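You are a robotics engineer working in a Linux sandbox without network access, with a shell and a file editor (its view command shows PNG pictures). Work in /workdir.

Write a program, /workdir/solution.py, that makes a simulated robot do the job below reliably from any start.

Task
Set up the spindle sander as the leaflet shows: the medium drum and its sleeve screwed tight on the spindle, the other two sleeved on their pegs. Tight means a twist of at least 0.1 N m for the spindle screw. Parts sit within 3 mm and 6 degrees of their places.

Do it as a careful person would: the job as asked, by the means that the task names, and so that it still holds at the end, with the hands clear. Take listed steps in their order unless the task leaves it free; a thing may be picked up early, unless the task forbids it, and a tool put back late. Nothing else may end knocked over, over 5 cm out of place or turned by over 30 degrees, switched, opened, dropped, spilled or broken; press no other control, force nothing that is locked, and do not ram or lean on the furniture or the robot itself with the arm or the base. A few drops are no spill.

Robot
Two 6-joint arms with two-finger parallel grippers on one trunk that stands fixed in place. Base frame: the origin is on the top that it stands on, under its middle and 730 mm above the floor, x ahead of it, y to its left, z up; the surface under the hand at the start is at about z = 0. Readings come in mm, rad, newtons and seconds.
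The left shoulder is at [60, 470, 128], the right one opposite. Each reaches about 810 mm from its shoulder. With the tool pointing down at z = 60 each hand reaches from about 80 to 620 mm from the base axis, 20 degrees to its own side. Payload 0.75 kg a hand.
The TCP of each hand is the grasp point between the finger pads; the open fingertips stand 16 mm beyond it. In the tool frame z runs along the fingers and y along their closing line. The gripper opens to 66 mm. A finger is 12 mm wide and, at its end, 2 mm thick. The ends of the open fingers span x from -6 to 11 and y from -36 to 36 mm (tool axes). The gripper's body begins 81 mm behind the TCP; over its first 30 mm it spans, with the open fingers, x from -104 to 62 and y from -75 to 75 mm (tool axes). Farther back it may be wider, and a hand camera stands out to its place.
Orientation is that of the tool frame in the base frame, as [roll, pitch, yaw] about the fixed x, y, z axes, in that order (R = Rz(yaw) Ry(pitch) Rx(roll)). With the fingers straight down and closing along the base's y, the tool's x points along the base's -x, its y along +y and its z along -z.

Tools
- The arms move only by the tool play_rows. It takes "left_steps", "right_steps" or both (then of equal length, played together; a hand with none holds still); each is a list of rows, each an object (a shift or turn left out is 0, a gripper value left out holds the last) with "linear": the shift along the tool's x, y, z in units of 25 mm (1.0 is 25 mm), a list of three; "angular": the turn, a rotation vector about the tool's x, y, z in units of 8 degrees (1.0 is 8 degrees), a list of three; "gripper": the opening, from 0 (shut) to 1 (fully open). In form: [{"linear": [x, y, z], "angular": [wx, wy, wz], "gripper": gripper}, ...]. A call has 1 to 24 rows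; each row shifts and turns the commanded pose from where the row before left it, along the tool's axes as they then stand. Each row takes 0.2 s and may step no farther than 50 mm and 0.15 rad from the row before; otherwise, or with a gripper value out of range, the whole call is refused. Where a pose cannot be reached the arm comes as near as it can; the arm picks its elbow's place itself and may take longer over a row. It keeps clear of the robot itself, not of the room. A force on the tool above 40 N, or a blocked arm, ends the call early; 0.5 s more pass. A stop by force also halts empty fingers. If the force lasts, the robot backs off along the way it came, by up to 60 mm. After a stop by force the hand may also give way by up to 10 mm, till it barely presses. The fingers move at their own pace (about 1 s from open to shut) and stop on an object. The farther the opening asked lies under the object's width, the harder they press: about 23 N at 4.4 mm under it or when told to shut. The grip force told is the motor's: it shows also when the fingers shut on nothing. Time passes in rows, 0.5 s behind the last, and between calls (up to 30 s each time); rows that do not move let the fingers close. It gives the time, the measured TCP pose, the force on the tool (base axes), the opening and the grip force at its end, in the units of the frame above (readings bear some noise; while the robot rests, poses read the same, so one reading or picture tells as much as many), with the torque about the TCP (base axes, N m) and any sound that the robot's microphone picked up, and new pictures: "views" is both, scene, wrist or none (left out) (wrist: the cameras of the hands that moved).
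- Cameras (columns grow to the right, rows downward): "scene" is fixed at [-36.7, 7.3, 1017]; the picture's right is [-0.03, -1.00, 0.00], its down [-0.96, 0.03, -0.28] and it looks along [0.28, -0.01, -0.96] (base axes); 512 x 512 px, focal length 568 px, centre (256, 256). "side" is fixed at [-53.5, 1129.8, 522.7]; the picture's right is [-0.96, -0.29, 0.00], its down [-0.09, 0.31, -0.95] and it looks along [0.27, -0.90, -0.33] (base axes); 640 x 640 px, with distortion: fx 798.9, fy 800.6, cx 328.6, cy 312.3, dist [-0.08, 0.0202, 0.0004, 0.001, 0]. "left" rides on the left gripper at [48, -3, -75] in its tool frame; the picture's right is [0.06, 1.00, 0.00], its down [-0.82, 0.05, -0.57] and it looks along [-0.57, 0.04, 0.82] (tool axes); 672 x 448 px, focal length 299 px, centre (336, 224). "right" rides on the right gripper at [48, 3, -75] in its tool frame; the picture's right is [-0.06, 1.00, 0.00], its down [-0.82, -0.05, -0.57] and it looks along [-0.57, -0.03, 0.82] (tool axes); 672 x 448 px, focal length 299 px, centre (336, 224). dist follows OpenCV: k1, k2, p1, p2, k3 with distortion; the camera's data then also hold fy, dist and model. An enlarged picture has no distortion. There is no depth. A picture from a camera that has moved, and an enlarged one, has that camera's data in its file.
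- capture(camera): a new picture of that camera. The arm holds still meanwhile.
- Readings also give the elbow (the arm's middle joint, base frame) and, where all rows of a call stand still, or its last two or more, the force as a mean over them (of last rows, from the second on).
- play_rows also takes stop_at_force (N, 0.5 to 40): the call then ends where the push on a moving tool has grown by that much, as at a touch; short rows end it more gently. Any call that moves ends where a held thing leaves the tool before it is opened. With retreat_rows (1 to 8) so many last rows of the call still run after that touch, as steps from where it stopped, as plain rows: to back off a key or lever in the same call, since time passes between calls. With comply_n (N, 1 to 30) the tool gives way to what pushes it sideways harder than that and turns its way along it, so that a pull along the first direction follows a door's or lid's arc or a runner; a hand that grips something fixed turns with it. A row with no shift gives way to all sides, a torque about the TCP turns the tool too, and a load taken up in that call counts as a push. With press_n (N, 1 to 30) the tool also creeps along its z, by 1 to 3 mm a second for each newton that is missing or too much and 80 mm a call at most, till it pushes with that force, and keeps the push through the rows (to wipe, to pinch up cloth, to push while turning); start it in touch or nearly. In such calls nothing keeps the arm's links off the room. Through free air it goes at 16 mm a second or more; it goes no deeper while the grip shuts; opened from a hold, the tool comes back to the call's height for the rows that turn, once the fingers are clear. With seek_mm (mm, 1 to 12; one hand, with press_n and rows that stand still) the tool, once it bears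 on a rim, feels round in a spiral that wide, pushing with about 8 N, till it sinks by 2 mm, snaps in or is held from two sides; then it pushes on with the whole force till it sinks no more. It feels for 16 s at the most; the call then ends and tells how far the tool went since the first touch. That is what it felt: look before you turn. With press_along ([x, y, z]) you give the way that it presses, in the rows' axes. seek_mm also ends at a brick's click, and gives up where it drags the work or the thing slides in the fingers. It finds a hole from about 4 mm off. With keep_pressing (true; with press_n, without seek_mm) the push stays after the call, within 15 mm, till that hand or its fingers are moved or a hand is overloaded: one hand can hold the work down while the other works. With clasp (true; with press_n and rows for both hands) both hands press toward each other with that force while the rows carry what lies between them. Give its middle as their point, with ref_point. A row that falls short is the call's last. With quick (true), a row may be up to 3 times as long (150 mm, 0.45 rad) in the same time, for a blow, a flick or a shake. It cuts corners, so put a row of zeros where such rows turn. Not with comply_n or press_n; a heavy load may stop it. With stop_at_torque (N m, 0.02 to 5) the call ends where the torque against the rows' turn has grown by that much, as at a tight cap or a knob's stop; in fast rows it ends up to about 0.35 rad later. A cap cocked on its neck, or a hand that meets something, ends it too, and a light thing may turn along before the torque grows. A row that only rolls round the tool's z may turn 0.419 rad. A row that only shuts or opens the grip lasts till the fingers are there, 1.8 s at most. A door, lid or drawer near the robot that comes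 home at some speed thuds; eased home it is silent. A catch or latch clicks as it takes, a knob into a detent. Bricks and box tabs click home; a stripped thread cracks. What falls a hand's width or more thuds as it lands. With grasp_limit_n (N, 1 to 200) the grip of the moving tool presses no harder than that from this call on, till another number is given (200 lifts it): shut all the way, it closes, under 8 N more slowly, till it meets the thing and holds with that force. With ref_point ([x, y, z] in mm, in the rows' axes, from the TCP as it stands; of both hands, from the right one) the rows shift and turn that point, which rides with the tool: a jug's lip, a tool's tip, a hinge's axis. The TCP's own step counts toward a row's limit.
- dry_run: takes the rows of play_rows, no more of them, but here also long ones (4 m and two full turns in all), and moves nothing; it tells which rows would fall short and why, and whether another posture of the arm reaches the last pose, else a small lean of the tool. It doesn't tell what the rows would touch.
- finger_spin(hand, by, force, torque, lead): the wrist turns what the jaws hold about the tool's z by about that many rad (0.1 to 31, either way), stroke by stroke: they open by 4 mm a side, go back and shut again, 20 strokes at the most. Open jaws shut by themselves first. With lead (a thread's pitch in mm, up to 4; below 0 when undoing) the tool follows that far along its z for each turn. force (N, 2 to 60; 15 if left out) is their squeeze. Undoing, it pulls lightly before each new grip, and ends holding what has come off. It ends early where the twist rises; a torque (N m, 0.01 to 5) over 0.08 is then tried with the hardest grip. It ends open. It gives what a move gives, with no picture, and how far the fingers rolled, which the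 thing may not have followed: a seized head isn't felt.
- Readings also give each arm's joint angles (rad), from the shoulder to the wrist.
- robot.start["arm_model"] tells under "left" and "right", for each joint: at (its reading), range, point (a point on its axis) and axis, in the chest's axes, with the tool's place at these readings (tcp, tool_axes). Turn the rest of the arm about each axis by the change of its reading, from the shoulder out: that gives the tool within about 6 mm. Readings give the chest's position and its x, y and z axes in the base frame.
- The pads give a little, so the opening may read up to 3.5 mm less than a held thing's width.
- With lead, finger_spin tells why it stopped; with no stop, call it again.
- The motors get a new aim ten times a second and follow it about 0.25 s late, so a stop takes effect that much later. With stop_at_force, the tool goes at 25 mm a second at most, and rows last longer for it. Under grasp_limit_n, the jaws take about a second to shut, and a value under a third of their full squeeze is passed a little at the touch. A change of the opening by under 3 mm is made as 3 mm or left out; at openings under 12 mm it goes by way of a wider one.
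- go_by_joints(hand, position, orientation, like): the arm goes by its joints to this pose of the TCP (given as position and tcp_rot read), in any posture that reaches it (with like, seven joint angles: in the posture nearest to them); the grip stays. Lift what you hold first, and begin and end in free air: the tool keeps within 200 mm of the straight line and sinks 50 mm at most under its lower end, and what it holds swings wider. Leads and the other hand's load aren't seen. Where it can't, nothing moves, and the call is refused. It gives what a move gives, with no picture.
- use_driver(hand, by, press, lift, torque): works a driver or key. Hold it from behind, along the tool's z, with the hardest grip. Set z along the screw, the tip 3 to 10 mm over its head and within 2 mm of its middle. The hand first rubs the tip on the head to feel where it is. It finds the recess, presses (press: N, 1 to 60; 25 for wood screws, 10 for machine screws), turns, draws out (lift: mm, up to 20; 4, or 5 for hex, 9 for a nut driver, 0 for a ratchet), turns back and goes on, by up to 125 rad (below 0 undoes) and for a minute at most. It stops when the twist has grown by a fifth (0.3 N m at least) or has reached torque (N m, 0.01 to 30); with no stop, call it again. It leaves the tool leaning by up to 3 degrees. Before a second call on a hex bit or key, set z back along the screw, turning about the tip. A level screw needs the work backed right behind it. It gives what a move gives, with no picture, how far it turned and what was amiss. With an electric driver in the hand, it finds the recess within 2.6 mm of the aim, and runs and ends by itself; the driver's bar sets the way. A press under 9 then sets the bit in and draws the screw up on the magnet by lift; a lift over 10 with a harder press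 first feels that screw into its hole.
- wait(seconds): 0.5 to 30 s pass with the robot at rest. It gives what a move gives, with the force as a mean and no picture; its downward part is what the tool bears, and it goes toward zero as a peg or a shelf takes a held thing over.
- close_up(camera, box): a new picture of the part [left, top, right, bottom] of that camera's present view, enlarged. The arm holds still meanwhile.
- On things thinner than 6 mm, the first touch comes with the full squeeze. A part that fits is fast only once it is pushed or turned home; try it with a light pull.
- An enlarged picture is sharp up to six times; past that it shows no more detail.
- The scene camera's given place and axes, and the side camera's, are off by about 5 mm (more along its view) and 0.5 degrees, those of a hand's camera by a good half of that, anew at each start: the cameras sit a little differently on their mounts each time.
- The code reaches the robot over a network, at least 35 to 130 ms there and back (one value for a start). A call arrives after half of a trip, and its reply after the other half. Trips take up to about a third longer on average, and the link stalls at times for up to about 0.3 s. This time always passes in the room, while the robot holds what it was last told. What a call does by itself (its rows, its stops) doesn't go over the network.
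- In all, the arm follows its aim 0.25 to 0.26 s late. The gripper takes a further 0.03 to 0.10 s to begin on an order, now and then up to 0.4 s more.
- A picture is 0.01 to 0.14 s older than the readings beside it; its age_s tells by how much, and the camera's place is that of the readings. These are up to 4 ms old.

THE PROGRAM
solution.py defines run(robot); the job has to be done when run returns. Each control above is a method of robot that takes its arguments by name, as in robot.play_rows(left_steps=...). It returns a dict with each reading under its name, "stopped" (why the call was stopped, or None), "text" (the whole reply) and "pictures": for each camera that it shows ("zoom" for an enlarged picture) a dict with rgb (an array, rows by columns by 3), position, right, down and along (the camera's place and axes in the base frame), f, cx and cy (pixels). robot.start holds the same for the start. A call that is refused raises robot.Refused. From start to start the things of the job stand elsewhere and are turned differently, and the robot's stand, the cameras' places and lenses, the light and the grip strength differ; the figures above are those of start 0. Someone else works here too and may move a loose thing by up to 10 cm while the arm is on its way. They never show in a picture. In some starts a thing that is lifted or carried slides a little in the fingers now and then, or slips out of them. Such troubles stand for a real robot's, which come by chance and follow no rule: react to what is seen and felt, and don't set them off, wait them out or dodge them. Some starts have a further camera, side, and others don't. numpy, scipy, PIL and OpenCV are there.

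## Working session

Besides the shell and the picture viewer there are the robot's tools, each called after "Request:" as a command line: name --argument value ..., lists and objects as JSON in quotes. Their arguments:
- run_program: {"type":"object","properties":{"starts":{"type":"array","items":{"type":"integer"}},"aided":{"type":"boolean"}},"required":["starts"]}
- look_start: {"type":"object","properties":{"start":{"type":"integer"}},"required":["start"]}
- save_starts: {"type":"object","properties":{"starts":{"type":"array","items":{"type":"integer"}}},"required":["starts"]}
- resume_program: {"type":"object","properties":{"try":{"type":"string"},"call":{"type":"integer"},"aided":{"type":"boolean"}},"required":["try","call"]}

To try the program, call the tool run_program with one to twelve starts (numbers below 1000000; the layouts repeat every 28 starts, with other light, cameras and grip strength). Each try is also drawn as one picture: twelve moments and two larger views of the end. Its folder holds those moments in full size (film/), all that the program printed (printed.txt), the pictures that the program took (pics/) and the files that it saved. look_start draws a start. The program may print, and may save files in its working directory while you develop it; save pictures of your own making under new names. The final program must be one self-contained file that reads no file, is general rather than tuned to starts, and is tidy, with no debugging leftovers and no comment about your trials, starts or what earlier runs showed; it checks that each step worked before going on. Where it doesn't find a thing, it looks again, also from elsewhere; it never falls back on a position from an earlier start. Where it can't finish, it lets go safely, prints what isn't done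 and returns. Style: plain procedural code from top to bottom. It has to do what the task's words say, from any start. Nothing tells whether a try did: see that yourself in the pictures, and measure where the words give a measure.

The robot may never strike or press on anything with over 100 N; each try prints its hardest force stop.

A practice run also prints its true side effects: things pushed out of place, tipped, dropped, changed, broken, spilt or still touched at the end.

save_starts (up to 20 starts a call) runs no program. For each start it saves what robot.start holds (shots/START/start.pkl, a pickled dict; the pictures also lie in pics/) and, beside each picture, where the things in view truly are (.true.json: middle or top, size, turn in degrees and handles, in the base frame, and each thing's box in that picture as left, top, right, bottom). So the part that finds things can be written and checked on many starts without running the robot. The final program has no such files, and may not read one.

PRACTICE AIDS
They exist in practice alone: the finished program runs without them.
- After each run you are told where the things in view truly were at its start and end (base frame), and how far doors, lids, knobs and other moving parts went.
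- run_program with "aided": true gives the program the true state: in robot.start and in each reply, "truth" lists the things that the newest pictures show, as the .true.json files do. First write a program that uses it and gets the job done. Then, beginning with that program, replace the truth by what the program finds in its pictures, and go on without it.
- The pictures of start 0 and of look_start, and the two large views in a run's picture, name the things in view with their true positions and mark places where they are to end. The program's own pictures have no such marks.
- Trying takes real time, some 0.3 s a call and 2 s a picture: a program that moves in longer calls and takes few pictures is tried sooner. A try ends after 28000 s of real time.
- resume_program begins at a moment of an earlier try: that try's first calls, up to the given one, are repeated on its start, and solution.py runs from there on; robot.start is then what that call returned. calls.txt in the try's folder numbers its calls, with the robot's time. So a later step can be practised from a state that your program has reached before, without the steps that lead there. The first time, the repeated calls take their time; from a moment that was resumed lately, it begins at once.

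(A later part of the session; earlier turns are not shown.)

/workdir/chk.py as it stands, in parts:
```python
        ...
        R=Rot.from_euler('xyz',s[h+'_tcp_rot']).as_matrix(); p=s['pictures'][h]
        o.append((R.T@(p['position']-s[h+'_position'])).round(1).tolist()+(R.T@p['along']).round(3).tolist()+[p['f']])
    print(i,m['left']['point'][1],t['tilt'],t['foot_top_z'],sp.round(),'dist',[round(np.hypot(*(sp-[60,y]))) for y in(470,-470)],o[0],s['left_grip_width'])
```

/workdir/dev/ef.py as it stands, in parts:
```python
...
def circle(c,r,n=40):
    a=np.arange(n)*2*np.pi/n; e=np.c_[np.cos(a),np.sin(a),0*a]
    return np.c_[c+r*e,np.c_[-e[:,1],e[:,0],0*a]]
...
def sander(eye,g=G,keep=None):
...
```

View /workdir/v/m.png

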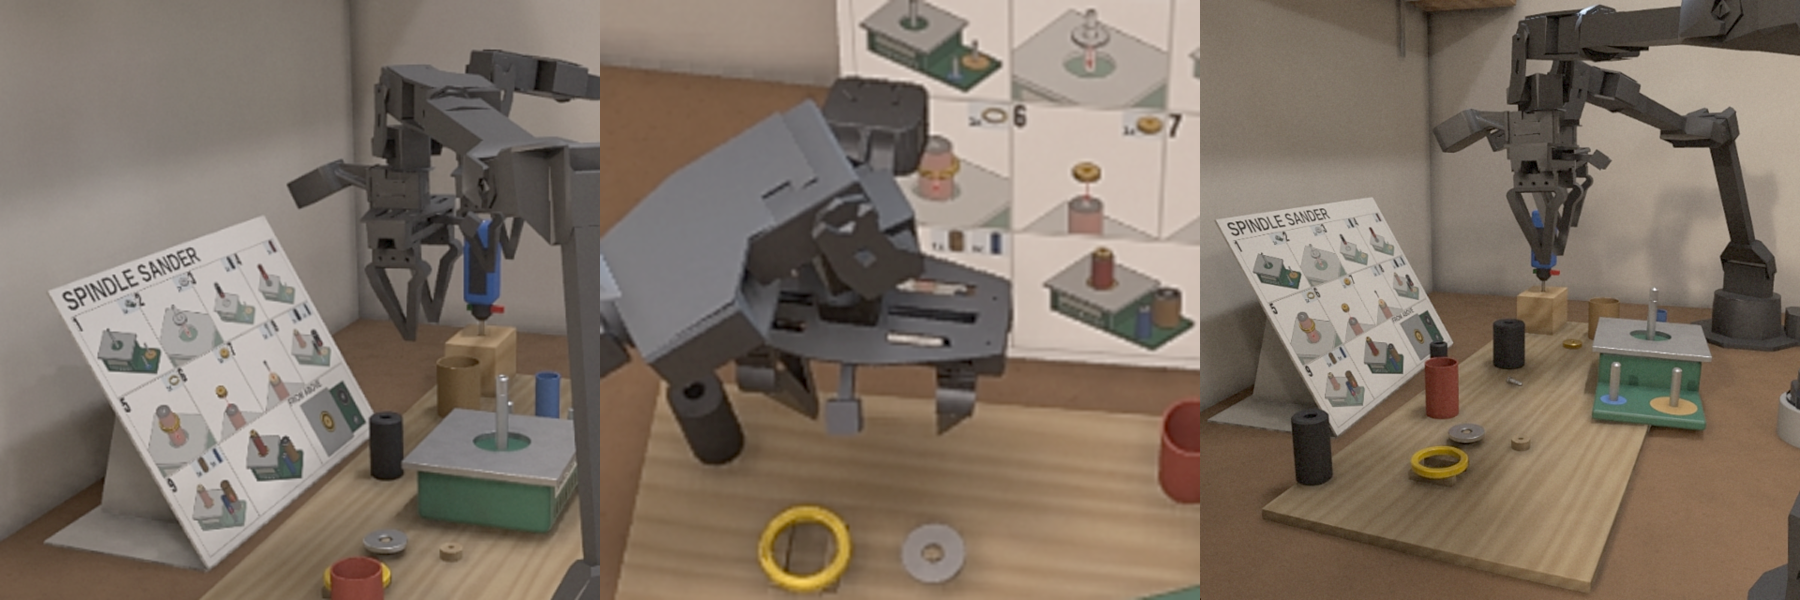

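```bash
mkdir -p /workdir/src; cd /workdir/src
cat > a_const.py <<'E'
"""Sets up the spindle sander as its leaflet shows.

The scene camera maps the bench. Each arm is then calibrated against the sander, and every part is
picked and fitted by matching its known outline in the hand's camera. Lengths are in mm and angles in
rad. A pose is a 4 x 4 matrix in the base frame. A part's origin is the middle of its lower end, with z
along its axis. The sander's origin is where the spindle meets the table's top, with x toward the pegs.
"""
from types import SimpleNamespace as Record

import cv2
import numpy as np
from scipy.optimize import least_squares
from scipy.spatial.transform import Rotation

UP = np.array([0.0, 0.0, 1.0])
DEG = np.pi / 180

# The arms.
HANDS = ('left', 'right')
SIDE = {'left': 1, 'right': -1}
SHOULDER = {'left': np.array([60.0, 470.0, 128.0]), 'right': np.array([60.0, -470.0, 128.0])}
UPPER_ARM, FOREARM, HAND_LENGTH, ELBOW_BEND = 305.94, 300.0, 199.7, 0.1974
JOINT_LOW = np.array([-1.6, -1.2, 0.42, -2.6, 0.3, -2.95])
JOINT_HIGH = np.array([2.2, 1.15, 2.8, 2.6, 2.12, 2.95])
FULL_OPENING = 66.0
FINGER_TIP = np.array([3.0, 0.0, 16.2])

# The sander.
TABLE_HALF = (85.0, 80.0)
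HOLE_RADIUS, HOLE_FLOOR = 31.0, -8.0
SPINDLE_RADIUS, SPINDLE_TOP = 6.35, 70.5
PLATE_TOP, PLATE_END, PLATE_HALF, SANDER_FOOT = -55.0, 180.0, 69.5, -69.5
LARGE_PEG, SMALL_PEG, PEG_TOP = (138.5, 32.5), (138.5, -45.2), -6.0
LARGE_PAD, SMALL_PAD = 30.4, 17.3

# The board that the things stand on.
BOARD_HALF, BOARD_TOP = (160.0, 400.0), 12.0

# The parts: outer and bore radius, height, chamfers, seat on the sander and the level at which they enter.
PARTS = {
    'washer': Record(r=21.5, bore=6.9, h=5.0, rim=0.5, mouth=0.8, colour='steel',
                     seat=(0, 0, HOLE_FLOOR), entry=SPINDLE_TOP),
    'medium drum': Record(r=19.05, bore=6.9, h=70.0, rim=2.0, mouth=1.0, colour='black',
                          seat=(0, 0, HOLE_FLOOR + 5), entry=SPINDLE_TOP),
    'medium sleeve': Record(r=21.5, bore=19.6, h=69.0, rim=0.3, mouth=0.4, colour='red',
                            seat=(0, 0, HOLE_FLOOR + 5), entry=SPINDLE_TOP - 3),
    'throat ring': Record(r=30.0, bore=23.0, h=8.0, rim=0.8, mouth=0.8, colour='yellow',
                          seat=(0, 0, HOLE_FLOOR), entry=SPINDLE_TOP - 3),
    'clamp disc': Record(r=17.0, bore=3.4, h=9.0, rim=0.8, mouth=0.8, colour='brass',
                         seat=(0, 0, HOLE_FLOOR + 75), entry=SPINDLE_TOP),
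    'screw': Record(r=5.5, bore=0.0, h=24.0, rim=0.7, mouth=0.0, colour='steel',
                    seat=(0, 0, HOLE_FLOOR + 64), entry=HOLE_FLOOR + 84),
    'large drum': Record(r=25.4, bore=6.9, h=70.0, rim=2.0, mouth=1.0, colour='black',
                         seat=(*LARGE_PEG, PLATE_TOP), entry=PEG_TOP),
    'small drum': Record(r=12.7, bore=6.9, h=70.0, rim=2.0, mouth=1.0, colour='black',
                         seat=(*SMALL_PEG, PLATE_TOP), entry=PEG_TOP),
    'large sleeve': Record(r=27.85, bore=25.95, h=69.0, rim=0.3, mouth=0.4, colour='brown',
                           seat=(*LARGE_PEG, PLATE_TOP), entry=PLATE_TOP + 70),
    'small sleeve': Record(r=15.15, bore=13.25, h=69.0, rim=0.3, mouth=0.4, colour='blue',
                           seat=(*SMALL_PEG, PLATE_TOP), entry=PLATE_TOP + 70),
}
SHANK_RADIUS, SHANK_LENGTH, THREAD_LEAD = 2.9, 20.0, 1.0
E
cat > b_geom.py <<'E'


# ---------------------------------------------------------------- poses and kinematics

def turn(vector):
    return cv2.Rodrigues(np.asarray(vector, float))[0]


def turn_vector(matrix):
    return Rotation.from_matrix(matrix).as_rotvec()


def frame(axes=np.eye(3), origin=(0, 0, 0)):
    pose = np.eye(4)
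    pose[:3, :3], pose[:3, 3] = axes, origin
    return pose


def invert(pose):
    return frame(pose[:3, :3].T, -pose[:3, :3].T @ pose[:3, 3])


def nudge(step):
    """The pose of a small shift and turn, given as six numbers."""
    return frame(turn(step[3:6]), step[:3])


def shifted(pose, shift):
    return frame(pose[:3, :3], pose[:3, 3] + shift)


def carry(pose, points):
    return np.asarray(points, float) @ pose[:3, :3].T + pose[:3, 3]


def unit(vector):
    return vector / (np.linalg.norm(vector, axis=-1, keepdims=True) + 1e-12)


def angle_between(a, b):
    return np.arccos(np.clip(unit(a) @ unit(b), -1, 1))


def swing(a, b):
    """The shortest turn that takes direction a to direction b."""
    return turn(unit(np.cross(a, b) + [1e-9, 0, 0]) * angle_between(a, b))


def about_z(angle):
    c, s = np.cos(angle), np.sin(angle)
    return np.array([[c, -s, 0], [s, c, 0], [0, 0, 1]])


def about_y(angle):
    c, s = np.cos(angle), np.sin(angle)
    return np.array([[c, 0, s], [0, 1, 0], [-s, 0, c]])


def pointing_down(heading, lean=0.0):
    """Tool axes with the camera looking toward the heading and the fingers leaning the same way."""
    return about_z(heading) @ about_y(np.pi - lean)


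def elbow_of(hand, q):
    return SHOULDER[hand] + about_z(-SIDE[hand] * q[0]) @ about_y(q[1] + ELBOW_BEND) @ (UPPER_ARM * UP)


def tool_of(hand, q):
    s = -SIDE[hand]
    forearm = about_z(s * q[0]) @ about_y(q[1] + q[2])
    axes = forearm @ about_z(s * q[3]) @ about_y(q[4]) @ about_z(s * q[5])
    return frame(axes, elbow_of(hand, q) + FOREARM * forearm[:, 2] + HAND_LENGTH * axes[:, 2])


def joints_of(hand, tool):
    """Joint angles for a tool pose, elbow up; the arm is stretched toward a pose that is too far."""
    s = -SIDE[hand]
    wrist = tool[:3, 3] - HAND_LENGTH * tool[:3, 2] - SHOULDER[hand]
    span = np.clip(np.linalg.norm(wrist), 50, UPPER_ARM + FOREARM - 1e-6)
    heading = np.arctan2(wrist[1], wrist[0])
    upper = np.arctan2(np.hypot(wrist[0], wrist[1]), wrist[2]) - np.arccos(
        (UPPER_ARM ** 2 + span ** 2 - FOREARM ** 2) / (2 * UPPER_ARM * span))
    bend = np.arccos((span ** 2 - UPPER_ARM ** 2 - FOREARM ** 2) / (2 * UPPER_ARM * FOREARM))
    m = (about_z(heading) @ about_y(upper + bend)).T @ tool[:3, :3]
    return np.array([s * heading, upper - ELBOW_BEND, bend + ELBOW_BEND, s * np.arctan2(m[1, 2], m[0, 2]),
                     np.arccos(np.clip(m[2, 2], -1, 1)), s * np.arctan2(m[2, 1], -m[2, 0])])


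def joint_room(q):
    """How far the joint nearest to its limit is from it."""
    return min((q - JOINT_LOW).min(), (JOINT_HIGH - q).min())


def heading_from(hand, point):
    return np.arctan2(point[1] - SHOULDER[hand][1], point[0] - SHOULDER[hand][0])
E
cat > c_edges.py <<'E'


# ---------------------------------------------------------------- outlines: rows of point and tangent

def line_edges(a, b, count):
    a, b = np.array(a, float), np.array(b, float)
    steps = (np.arange(count)[:, None] + 0.5) / count
    return np.c_[a + steps * (b - a), np.tile(unit(b - a), (count, 1))]


def circle_edges(centre, radius, count):
    angles = (np.arange(count) + 0.5) * 2 * np.pi / count
    c, s = np.cos(angles), np.sin(angles)
    return np.c_[centre + radius * np.c_[c, s, 0 * c], -s, c, 0 * c]


def flank_edges(centre, radius, low, high, eye, count):
    """The two straight sides of an upright cylinder as they show from the eye."""
    dx, dy = eye[0] - centre[0], eye[1] - centre[1]
    if np.hypot(dx, dy) < radius + 1:
        return np.zeros((0, 6))
    angles = np.arctan2(dy, dx) + np.array([-1, 1]) * np.arccos(radius / np.hypot(dx, dy))
    feet = np.array(centre[:2]) + radius * np.c_[np.cos(angles), np.sin(angles)]
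    return np.vstack([line_edges([*foot, low], [*foot, high], count) for foot in feet])


def behind_cylinder(points, eye, radius, low, high):
    """Which points an upright cylinder about the z axis hides from the eye."""
    ray = eye - points
    rise = np.where(np.abs(ray[:, 2]) < 1e-6, 1e-6, ray[:, 2])
    ends = np.sort(np.c_[low - points[:, 2], high - points[:, 2]] / rise[:, None], axis=1)
    first, last = np.maximum(ends[:, 0], 0), np.minimum(ends[:, 1], 1)
    nearest = -(points[:, :2] * ray[:, :2]).sum(1) / ((ray[:, :2] ** 2).sum(1) + 1e-9)
    closest = points[:, :2] + np.clip(nearest, first, last)[:, None] * ray[:, :2]
    return (first < last) & (np.linalg.norm(closest, axis=1) < radius)


def rim_edges(profile, eye, count):
    """Where the circles of a turned profile, given as (radius, z) corners, are outline from the eye."""
    profile = np.array(profile, float)
    faces = np.diff(profile, axis=0)
    found = []
    for (radius, z), before, after in zip(profile[1:-1], faces[:-1], faces[1:]):
        edges = circle_edges([0, 0, z], radius, count)
        ray = eye - edges[:, :3]
        outward = (ray[:, :2] * edges[:, :2]).sum(1) / radius
        facing = [face[1] * outward - face[0] * ray[:, 2] for face in (before, after)]
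        found.append(edges[facing[0] * facing[1] < 0])
    return np.vstack(found)


def screw_edges(eye):
    part = PARTS['screw']
    shank = np.vstack([rim_edges([(0, 0), (SHANK_RADIUS - part.rim, 0), (SHANK_RADIUS, part.rim),
                                  (SHANK_RADIUS, SHANK_LENGTH)], eye, 24),
                       flank_edges((0, 0), SHANK_RADIUS, 1, SHANK_LENGTH - 0.5, eye, 16)])
    head = np.vstack([rim_edges([(0, SHANK_LENGTH), (part.r, SHANK_LENGTH), (part.r, part.h - 1.3),
                                 (part.r - 1.3, part.h), (0, part.h)], eye, 28),
                      flank_edges((0, 0), part.r, SHANK_LENGTH, part.h - 1.3, eye, 2)])
    return np.vstack([shank[~behind_cylinder(shank[:, :3], eye, part.r + 0.2, SHANK_LENGTH, part.h)],
                      head[~behind_cylinder(head[:, :3], eye, SHANK_RADIUS + 0.2, 0, SHANK_LENGTH)]])


def part_edges(name, eye):
    """A part's outline and the mouth of its bore as they show from the eye, in the part's frame."""
    if name == 'screw':
        return screw_edges(eye)
    p = PARTS[name]
    edges = [rim_edges([(0, 0), (p.r - p.rim, 0), (p.r, p.rim), (p.r, p.h - p.rim), (p.r - p.rim, p.h), (0, p.h)],
                       eye, 56),
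             flank_edges((0, 0), p.r, p.rim, p.h - p.rim, eye, max(1, int(p.h / 4)))]
    if not -5 < eye[2] < p.h + 5:
        edges.append(circle_edges([0, 0, p.h - p.mouth if eye[2] > 0 else p.mouth], p.bore, int(12 + p.bore)))
    return np.vstack(edges)


def sander_edges(eye, fitted=()):
    """The sander's sharp edges that show from the eye while the named parts are on it."""
    a, b = TABLE_HALF
    edges = []
    for s in (-1, 1):
        z = HOLE_FLOOR if s * eye[0] > a else 0
        edges.append(line_edges([s * a, -b, z], [s * a, b, z], 24))
        z = HOLE_FLOOR if s * eye[1] > b else 0
        edges.append(line_edges([-a, s * b, z], [a, s * b, z], 24))
    hole = circle_edges([0, 0, 0], HOLE_RADIUS, 44)
    edges.append(hole[((eye[:2] - hole[:, :2]) * hole[:, :2]).sum(1) > -HOLE_RADIUS * 35])
    if 'medium drum' not in fitted:
        edges.append(circle_edges([0, 0, SPINDLE_TOP - 0.5], 3.15, 14))
    low = [circle_edges([*LARGE_PEG, PLATE_TOP], LARGE_PAD, 36), circle_edges([*SMALL_PEG, PLATE_TOP], SMALL_PAD, 26)]
    if eye[0] < PLATE_END:
        low.append(line_edges([PLATE_END, -62, PLATE_TOP - 1], [PLATE_END, 62, PLATE_TOP - 1], 14))
    for s in (-1, 1):
        if s * eye[1] < PLATE_HALF:
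            low.append(line_edges([90, s * PLATE_HALF, PLATE_TOP - 1], [172, s * PLATE_HALF, PLATE_TOP - 1], 9))
    low = np.vstack(low)
    through = low[:, :2] + (eye[:2] - low[:, :2]) * (HOLE_FLOOR / 2 - low[:, 2:3]) / (eye[2] - low[:, 2:3])
    edges = np.vstack(edges + [low[(np.abs(through) > np.add(TABLE_HALF, 4)).any(1)]])
    posts = [((0, 0), SPINDLE_RADIUS, HOLE_FLOOR, SPINDLE_TOP - 3), (LARGE_PEG, SPINDLE_RADIUS, PLATE_TOP, PEG_TOP),
             (SMALL_PEG, SPINDLE_RADIUS, PLATE_TOP, PEG_TOP)]
    posts += [(p.seat[:2], p.r, p.seat[2], p.seat[2] + p.h) for p in map(PARTS.get, fitted) if p.h > 30]
    for (x, y), radius, bottom, top in posts:
        edges = edges[~behind_cylinder(edges[:, :3] - [x, y, 0], eye - [x, y, 0], radius + 1, bottom, top)]
    return edges


def finger_corners(opening, side):
    """The line that bounds a finger in its hand's camera: outer edge, tip and inner edge, in tool axes."""
    y = opening / 2 + np.array([15.9, 1.1, 0, 0, 3.5])
    return np.c_[[13.6, 8, 8, -2, -14.4], side * y, [-13.6, 16.4, 16.4, 16.2, -18.8]]


def finger_edges(opening):
    corners = [finger_corners(opening, side) for side in (-1, 1)]
    return np.vstack([line_edges(c[i], c[i + 1], count) for c in corners for i, count in ((0, 14), (2, 8), (3, 14))])


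# ---------------------------------------------------------------- matching outlines to pictures

def project(pic, points):
    """Pixels of points given in the camera's frame."""
    return points[..., :2] / np.maximum(points[..., 2:], 1e-3) * pic.f + pic.centre


def project_edges(pic, pose, edges):
    """Pixels and unit tangents of a thing's edges, for its pose in the camera's frame."""
    pixels = project(pic, carry(pose, edges[:, :3]))
    return pixels, unit(project(pic, carry(pose, edges[:, :3] + 0.1 * edges[:, 3:])) - pixels)


def in_sight(pic, points, held=True):
    """Which points, in the camera's frame, lie in the picture and behind neither fingers nor held part."""
    pixels = np.round(np.clip(project(pic, points), -1e4, 1e4)).astype(int)
    rows, columns = pic.free.shape
    seen = (points[:, 2] > 20) & (pixels >= 0).all(1) & (pixels < [columns, rows]).all(1)
    seen[seen] = pic.free[pixels[seen, 1], pixels[seen, 0]]
    if held and pic.held is not None:
        part, back = PARTS[pic.held[0]], invert(pic.held[1])
        seen &= ~behind_cylinder(carry(back, points), back[:3, 3], part.r + 1.5, -1, part.h + 1)
    return seen


def visible_edges(pic, pose, outline, held=True):
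    edges = outline(invert(pose)[:3, 3])
    return edges[in_sight(pic, carry(pose, edges[:, :3]), held)]


def sample(image, pixels):
    return cv2.remap(image, pixels.astype(np.float32), None, cv2.INTER_LINEAR, borderMode=cv2.BORDER_REPLICATE)


def search_across(pic, pixels, tangents, reach):
    """For each pixel the normal, the way along it to the clearest colour step, and that step's size."""
    normals = tangents[:, ::-1] * [1, -1]
    offsets = np.arange(-reach - 1.5, reach + 1.6, 0.5)
    grid = pixels[:, None] + offsets[None, :, None] * normals[:, None]
    profile = sum(sample(pic.image, grid + k * tangents[:, None]) for k in (-1.2, 0, 1.2)) / 3
    step = np.linalg.norm(profile[:, 4:] - profile[:, :-4], axis=2)
    before, here, after = step[:, :-2], step[:, 1:-1], step[:, 2:]
    offsets = offsets[3:-3]
    peaks = here * (here >= before) * (here >= after)
    best = np.argmax(np.sqrt(peaks) * np.exp(-0.5 * (offsets / reach) ** 2), axis=1)
    a, b, c, size = (values[np.arange(len(best)), best] for values in (before, here, after, peaks))
    return normals, offsets[best] + 0.25 * np.clip((a - c) / np.minimum(a - 2 * b + c, -1e-6), -1, 1), size


def fit_outline(pic, pose, outline, doubt, reaches=(6, 4, 3, 2), held=True):
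    """Refines a pose in the camera's frame. doubt gives the leeway of its six numbers, in its own axes.

    Returns the pose, the share of the visible outline that lies on an edge, and how many points do.
    """
    start, share, count = pose, 0.0, 0
    stiffness = np.diag(1 / np.square(doubt))
    for reach in reaches:
        edges = visible_edges(pic, pose, outline, held)
        if len(edges) < 12:
            return pose, 0.0, 0
        pixels, tangents = project_edges(pic, pose, edges)
        normals, offsets, size = search_across(pic, pixels, tangents, reach)
        goal = (pixels * normals).sum(1) + offsets
        trust = np.clip((size - 3) / 12, 0, 1)
        for width in (reach / 2, reach / 3, reach / 4, reach / 4):
            points = carry(pose, edges[:, :3])
            miss = (project(pic, points) * normals).sum(1) - goal
            depth = points[:, 2:]
            slope = np.c_[normals, -(points[:, :2] * normals).sum(1) / depth[:, 0]] * pic.f / depth @ pose[:3, :3]
            jacobian = np.c_[slope, np.cross(edges[:, :3], slope)]
            weight = trust / (1 + (miss / width) ** 2) ** 2
            strayed = invert(start) @ pose
            pull = stiffness @ np.r_[strayed[:3, 3], turn_vector(strayed[:3, :3])]
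            pose = pose @ nudge(-np.linalg.solve(jacobian.T @ (weight[:, None] * jacobian) + stiffness,
                                                 jacobian.T @ (weight * miss) + pull))
        count = int(((np.abs(miss) < 1.0) & (size > 5)).sum())
        share = count / len(edges)
    return pose, share, count


def edge_maps(pic):
    """For eight directions, how clearly the picture shows an edge that runs that way."""
    if pic.maps is None:
        image = cv2.GaussianBlur(pic.image, (0, 0), 1.2)
        across, down = cv2.Sobel(image, -1, 1, 0) / 8, cv2.Sobel(image, -1, 0, 1) / 8
        xx, xy, yy = (across * across).sum(2), (across * down).sum(2), (down * down).sum(2)
        slopes = [np.sqrt(np.maximum(s * s * xx - 2 * s * c * xy + c * c * yy, 0))
                  for c, s in zip(np.cos(np.arange(8) * np.pi / 8), np.sin(np.arange(8) * np.pi / 8))]
        maps = np.array([np.clip(slopes[i] - slopes[(i + 4) % 8] - 0.5, 0, None) for i in range(8)], np.float32)
        pic.maps = np.pad(maps / (maps + 3) * pic.free, ((0, 0), (1, 1), (1, 1)))
    return pic.maps


def edge_support(pic, pixels, tangents, shifts):
    """The mean edge clarity under the pixels for each of the shifts."""
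    maps = edge_maps(pic)
    way = np.round(np.arctan2(tangents[:, 1], tangents[:, 0]) / np.pi * 8).astype(int) % 8
    at = np.round(pixels).astype(int)[None] + shifts[:, None] + 1
    columns, rows = np.clip(at[..., 0], 0, maps.shape[2] - 1), np.clip(at[..., 1], 0, maps.shape[1] - 1)
    return maps[way[None], rows, columns].mean(1)


def slide_outline(pic, poses, outline, reach, held=True):
    """Slides each candidate pose over the picture by up to reach pixels; returns the best match."""
    steps = np.arange(-(reach // 2) * 2, reach + 1, 2).astype(int)
    shifts = np.stack(np.meshgrid(steps, steps), -1).reshape(-1, 2)
    best, found = -1.0, poses[0]
    for pose in poses:
        edges = visible_edges(pic, pose, outline, held)
        if len(edges) < 12:
            continue
        support = edge_support(pic, *project_edges(pic, pose, edges), shifts)
        support *= 1 - 0.1 * (shifts ** 2).sum(1) / reach ** 2
        if support.max() > best:
            middle = carry(pose, edges[:, :3].mean(0))
            moved = middle + np.append(shifts[support.argmax()] * middle[2] / pic.f, 0)
            best, found = support.max(), shifted(pose, moved - middle)
    return found


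def variants(pose, centre, scales=(1,), turns=((0, 0, 0),)):
    """A pose moved along the line of sight to its centre and turned about that centre, in its own axes."""
    middle = carry(pose, centre)
    return [shifted(pose @ frame(turn(v), centre - turn(v) @ centre), (scale - 1) * middle)
            for scale in scales for v in turns]


def as_picture(raw):
    """A picture ready for matching, with its camera's pose as told."""
    u, _, v = np.linalg.svd(np.array([raw['right'], raw['down'], raw['along']], float).T)
    rgb = np.ascontiguousarray(raw['rgb'])
    free = np.zeros(rgb.shape[:2], bool)
    free[3:-3, 3:-3] = True
    gain = np.clip(110 / max(np.percentile(rgb, 70), 1), 1, 2.5)
    return Record(rgb=rgb, image=cv2.GaussianBlur(rgb.astype(np.float32), (0, 0), 0.7) * np.float32(gain),
                  f=raw['f'], centre=np.array([raw['cx'], raw['cy']]) - 0.5, view=frame(u @ v, raw['position']),
                  free=free, held=None, maps=None)


def mask_fingers(pic, mount, opening):
    mask = np.zeros(pic.free.shape, np.uint8)
    for side in (-1, 1):
        c = project(pic, carry(invert(mount), finger_corners(opening, side)))
        below = c[4] + 8 * (c[4] - c[3])
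        polygon = np.vstack([c, below, [side * 6000, below[1]], [side * 6000, c[0, 1]]])
        cv2.fillPoly(mask, [polygon.round().astype(np.int32)], 1)
    margin = 2 * int(2 + pic.f / 200) + 1
    pic.free &= cv2.dilate(mask, np.ones((margin, margin), np.uint8)) == 0


def nominal_mount(hand):
    s = SIDE[hand]
    u, _, v = np.linalg.svd(np.array([[0.0597 * s, 0.9982, 0], [-0.8167, 0.0488 * s, -0.575],
                                      [-0.574, 0.0343 * s, 0.818]]).T)
    return frame(u @ v, [47.5, -3.0 * s, -75.3])
E
cat > ../dev/dbg.py <<'E'


def overlay(pic, items, scale=1):
    im = cv2.resize(np.clip(255 * (pic.rgb / 255.) ** 0.75, 0, 255).astype(np.uint8), None, fx=scale, fy=scale, interpolation=cv2.INTER_CUBIC)
    for k, (pose, outline, held) in enumerate(items):
        e = visible_edges(pic, pose, outline, held)
        for u in project(pic, carry(pose, e[:, :3])):
            cv2.circle(im, (int(((u[0] + .5) * scale - .5) * 16), int(((u[1] + .5) * scale - .5) * 16)), 14, [(0, 255, 255), (255, 0, 255), (0, 255, 0)][k % 3], -1, cv2.LINE_AA, 4)
    return im


DBG = Record(n=0)
np.set_printoptions(precision=2, suppress=True, linewidth=170)


def show(tag, pic, items):
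    DBG.n += 1
    cv2.imwrite('d%03d_%s.jpg' % (DBG.n, tag.replace(' ', '_')), overlay(pic, items)[..., ::-1], [cv2.IMWRITE_JPEG_QUALITY, 90])
    return DBG.n
E
cd /workdir; cat > dev/lib.py <<'E'
import glob,pickle,sys,json
for f in sorted(glob.glob('/workdir/src/*.py'))+['/workdir/dev/dbg.py']: exec(compile(open(f).read(),f,'exec'))
def grid(ims,n,w=None):
    if w: ims=[cv2.resize(i,(w,w*i.shape[0]//i.shape[1]),interpolation=cv2.INTER_AREA) for i in ims]
    H=max(i.shape[0] for i in ims); W=max(i.shape[1] for i in ims)
    ims=[np.pad(i,((0,H-i.shape[0]),(0,W-i.shape[1]),(0,0))) for i in ims]
    ims=ims+[ims[0]*0]*(-len(ims)%n)
    cv2.imwrite('/workdir/v/m.png',np.vstack([np.hstack(ims[i:i+n]) for i in range(0,len(ims),n)])[...,::-1])
TN={'washer':'bottom washer','medium drum':'medium rubber drum','medium sleeve':'medium sanding sleeve','throat ring':'throat ring','clamp disc':'clamp disc','screw':'spindle screw','large drum':'large rubber drum','small drum':'small rubber drum','large sleeve':'large sanding sleeve','small sleeve':'small sanding sleeve'}
E
cat > dev/g6.py <<'E'
from lib import *
tr,sh=pickle.load(open('/workdir/runs/007_start0/shots.pkl','rb'))
N={'washer':'washer','ring':'throat ring','disc':'clamp disc','sD':'small drum','sS':'small sleeve','lD':'large drum','lS':'large sleeve'}
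ims=[]
for i,(h,n,raw,r,T) in enumerate(sh):
    if n not in N: continue
    name=N[n]; p=PARTS[name]; full=as_picture(sh[i-1][2]); mask_fingers(full,nominal_mount(h),66)
    P=frame(origin=np.array(tr[TN[name]]['centre'])-[0,0,p.h/2]); M=invert(full.view)@P
    out=lambda e:part_edges(name,e)
    M=slide_outline(full,variants(M,np.array([0,0,p.h/2]),(.94,.97,1,1.03,1.06)),out,30)
    M,s,c=fit_outline(full,M,out,[10,10,10,.1,.1,.01])
    pic=as_picture(raw); mask_fingers(pic,nominal_mount(h),66)
    M,s2,c2=fit_outline(pic,M,out,[10,10,10,.1,.1,.01],(8,6,4,3,2))
    # radial profile of edge strength on the top plane and mouth
    a=np.linspace(0,2*np.pi,180); rs=np.arange(1,p.r+2,.05)
    pts=np.stack([rs[None]*np.cos(a)[:,None],rs[None]*np.sin(a)[:,None],np.full((180,len(rs)),p.h)],-1)
    v=sample(pic.image,project(pic,carry(M,pts))); g=np.median(np.linalg.norm(v[:,4:]-v[:,:-4],axis=2),0)
    pk=[(round(float(rs[k+2]),2),round(float(g[k]),1)) for k in range(3,len(g)-3) if g[k]==g[k-3:k+4].max() and g[k]>2.5]
    print(name,round(s,2),round(s2,2),c2,'top-plane edges',pk)
    ims.append(overlay(pic,[(M,out,True)]))
grid(ims[:6],3,600)
E
cd dev; python3 g6.py
```

```text
washer 0.91 0.79 60 top-plane edges [(5.55, 6.3), (6.1, 11.7), (6.8, 7.3), (7.7, 16.6), (21.0, 10.2), (21.4, 10.3)]
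throat ring 0.98 0.97 92 top-plane edges [(22.35, 10.4), (23.1, 6.2), (23.9, 12.6), (29.25, 19.1), (30.35, 5.2)]
clamp disc 0.83 0.56 42 top-plane edges [(3.5, 35.1), (4.3, 11.7), (16.1, 6.1), (16.65, 7.7), (17.25, 15.9)]
small drum 1.0 0.86 61 top-plane edges [(5.95, 3.2), (8.0, 15.0), (10.75, 19.1)]
small sleeve 1.0 0.49 38 top-plane edges [(13.8, 4.6), (14.5, 3.6)]
large drum 0.98 0.89 74 top-plane edges [(6.0, 3.3), (7.95, 14.0), (23.45, 14.9), (26.5, 2.7)]
large sleeve 0.9 0.74 82 top-plane edges [(25.45, 11.4), (26.4, 13.1), (27.75, 17.3)]
```

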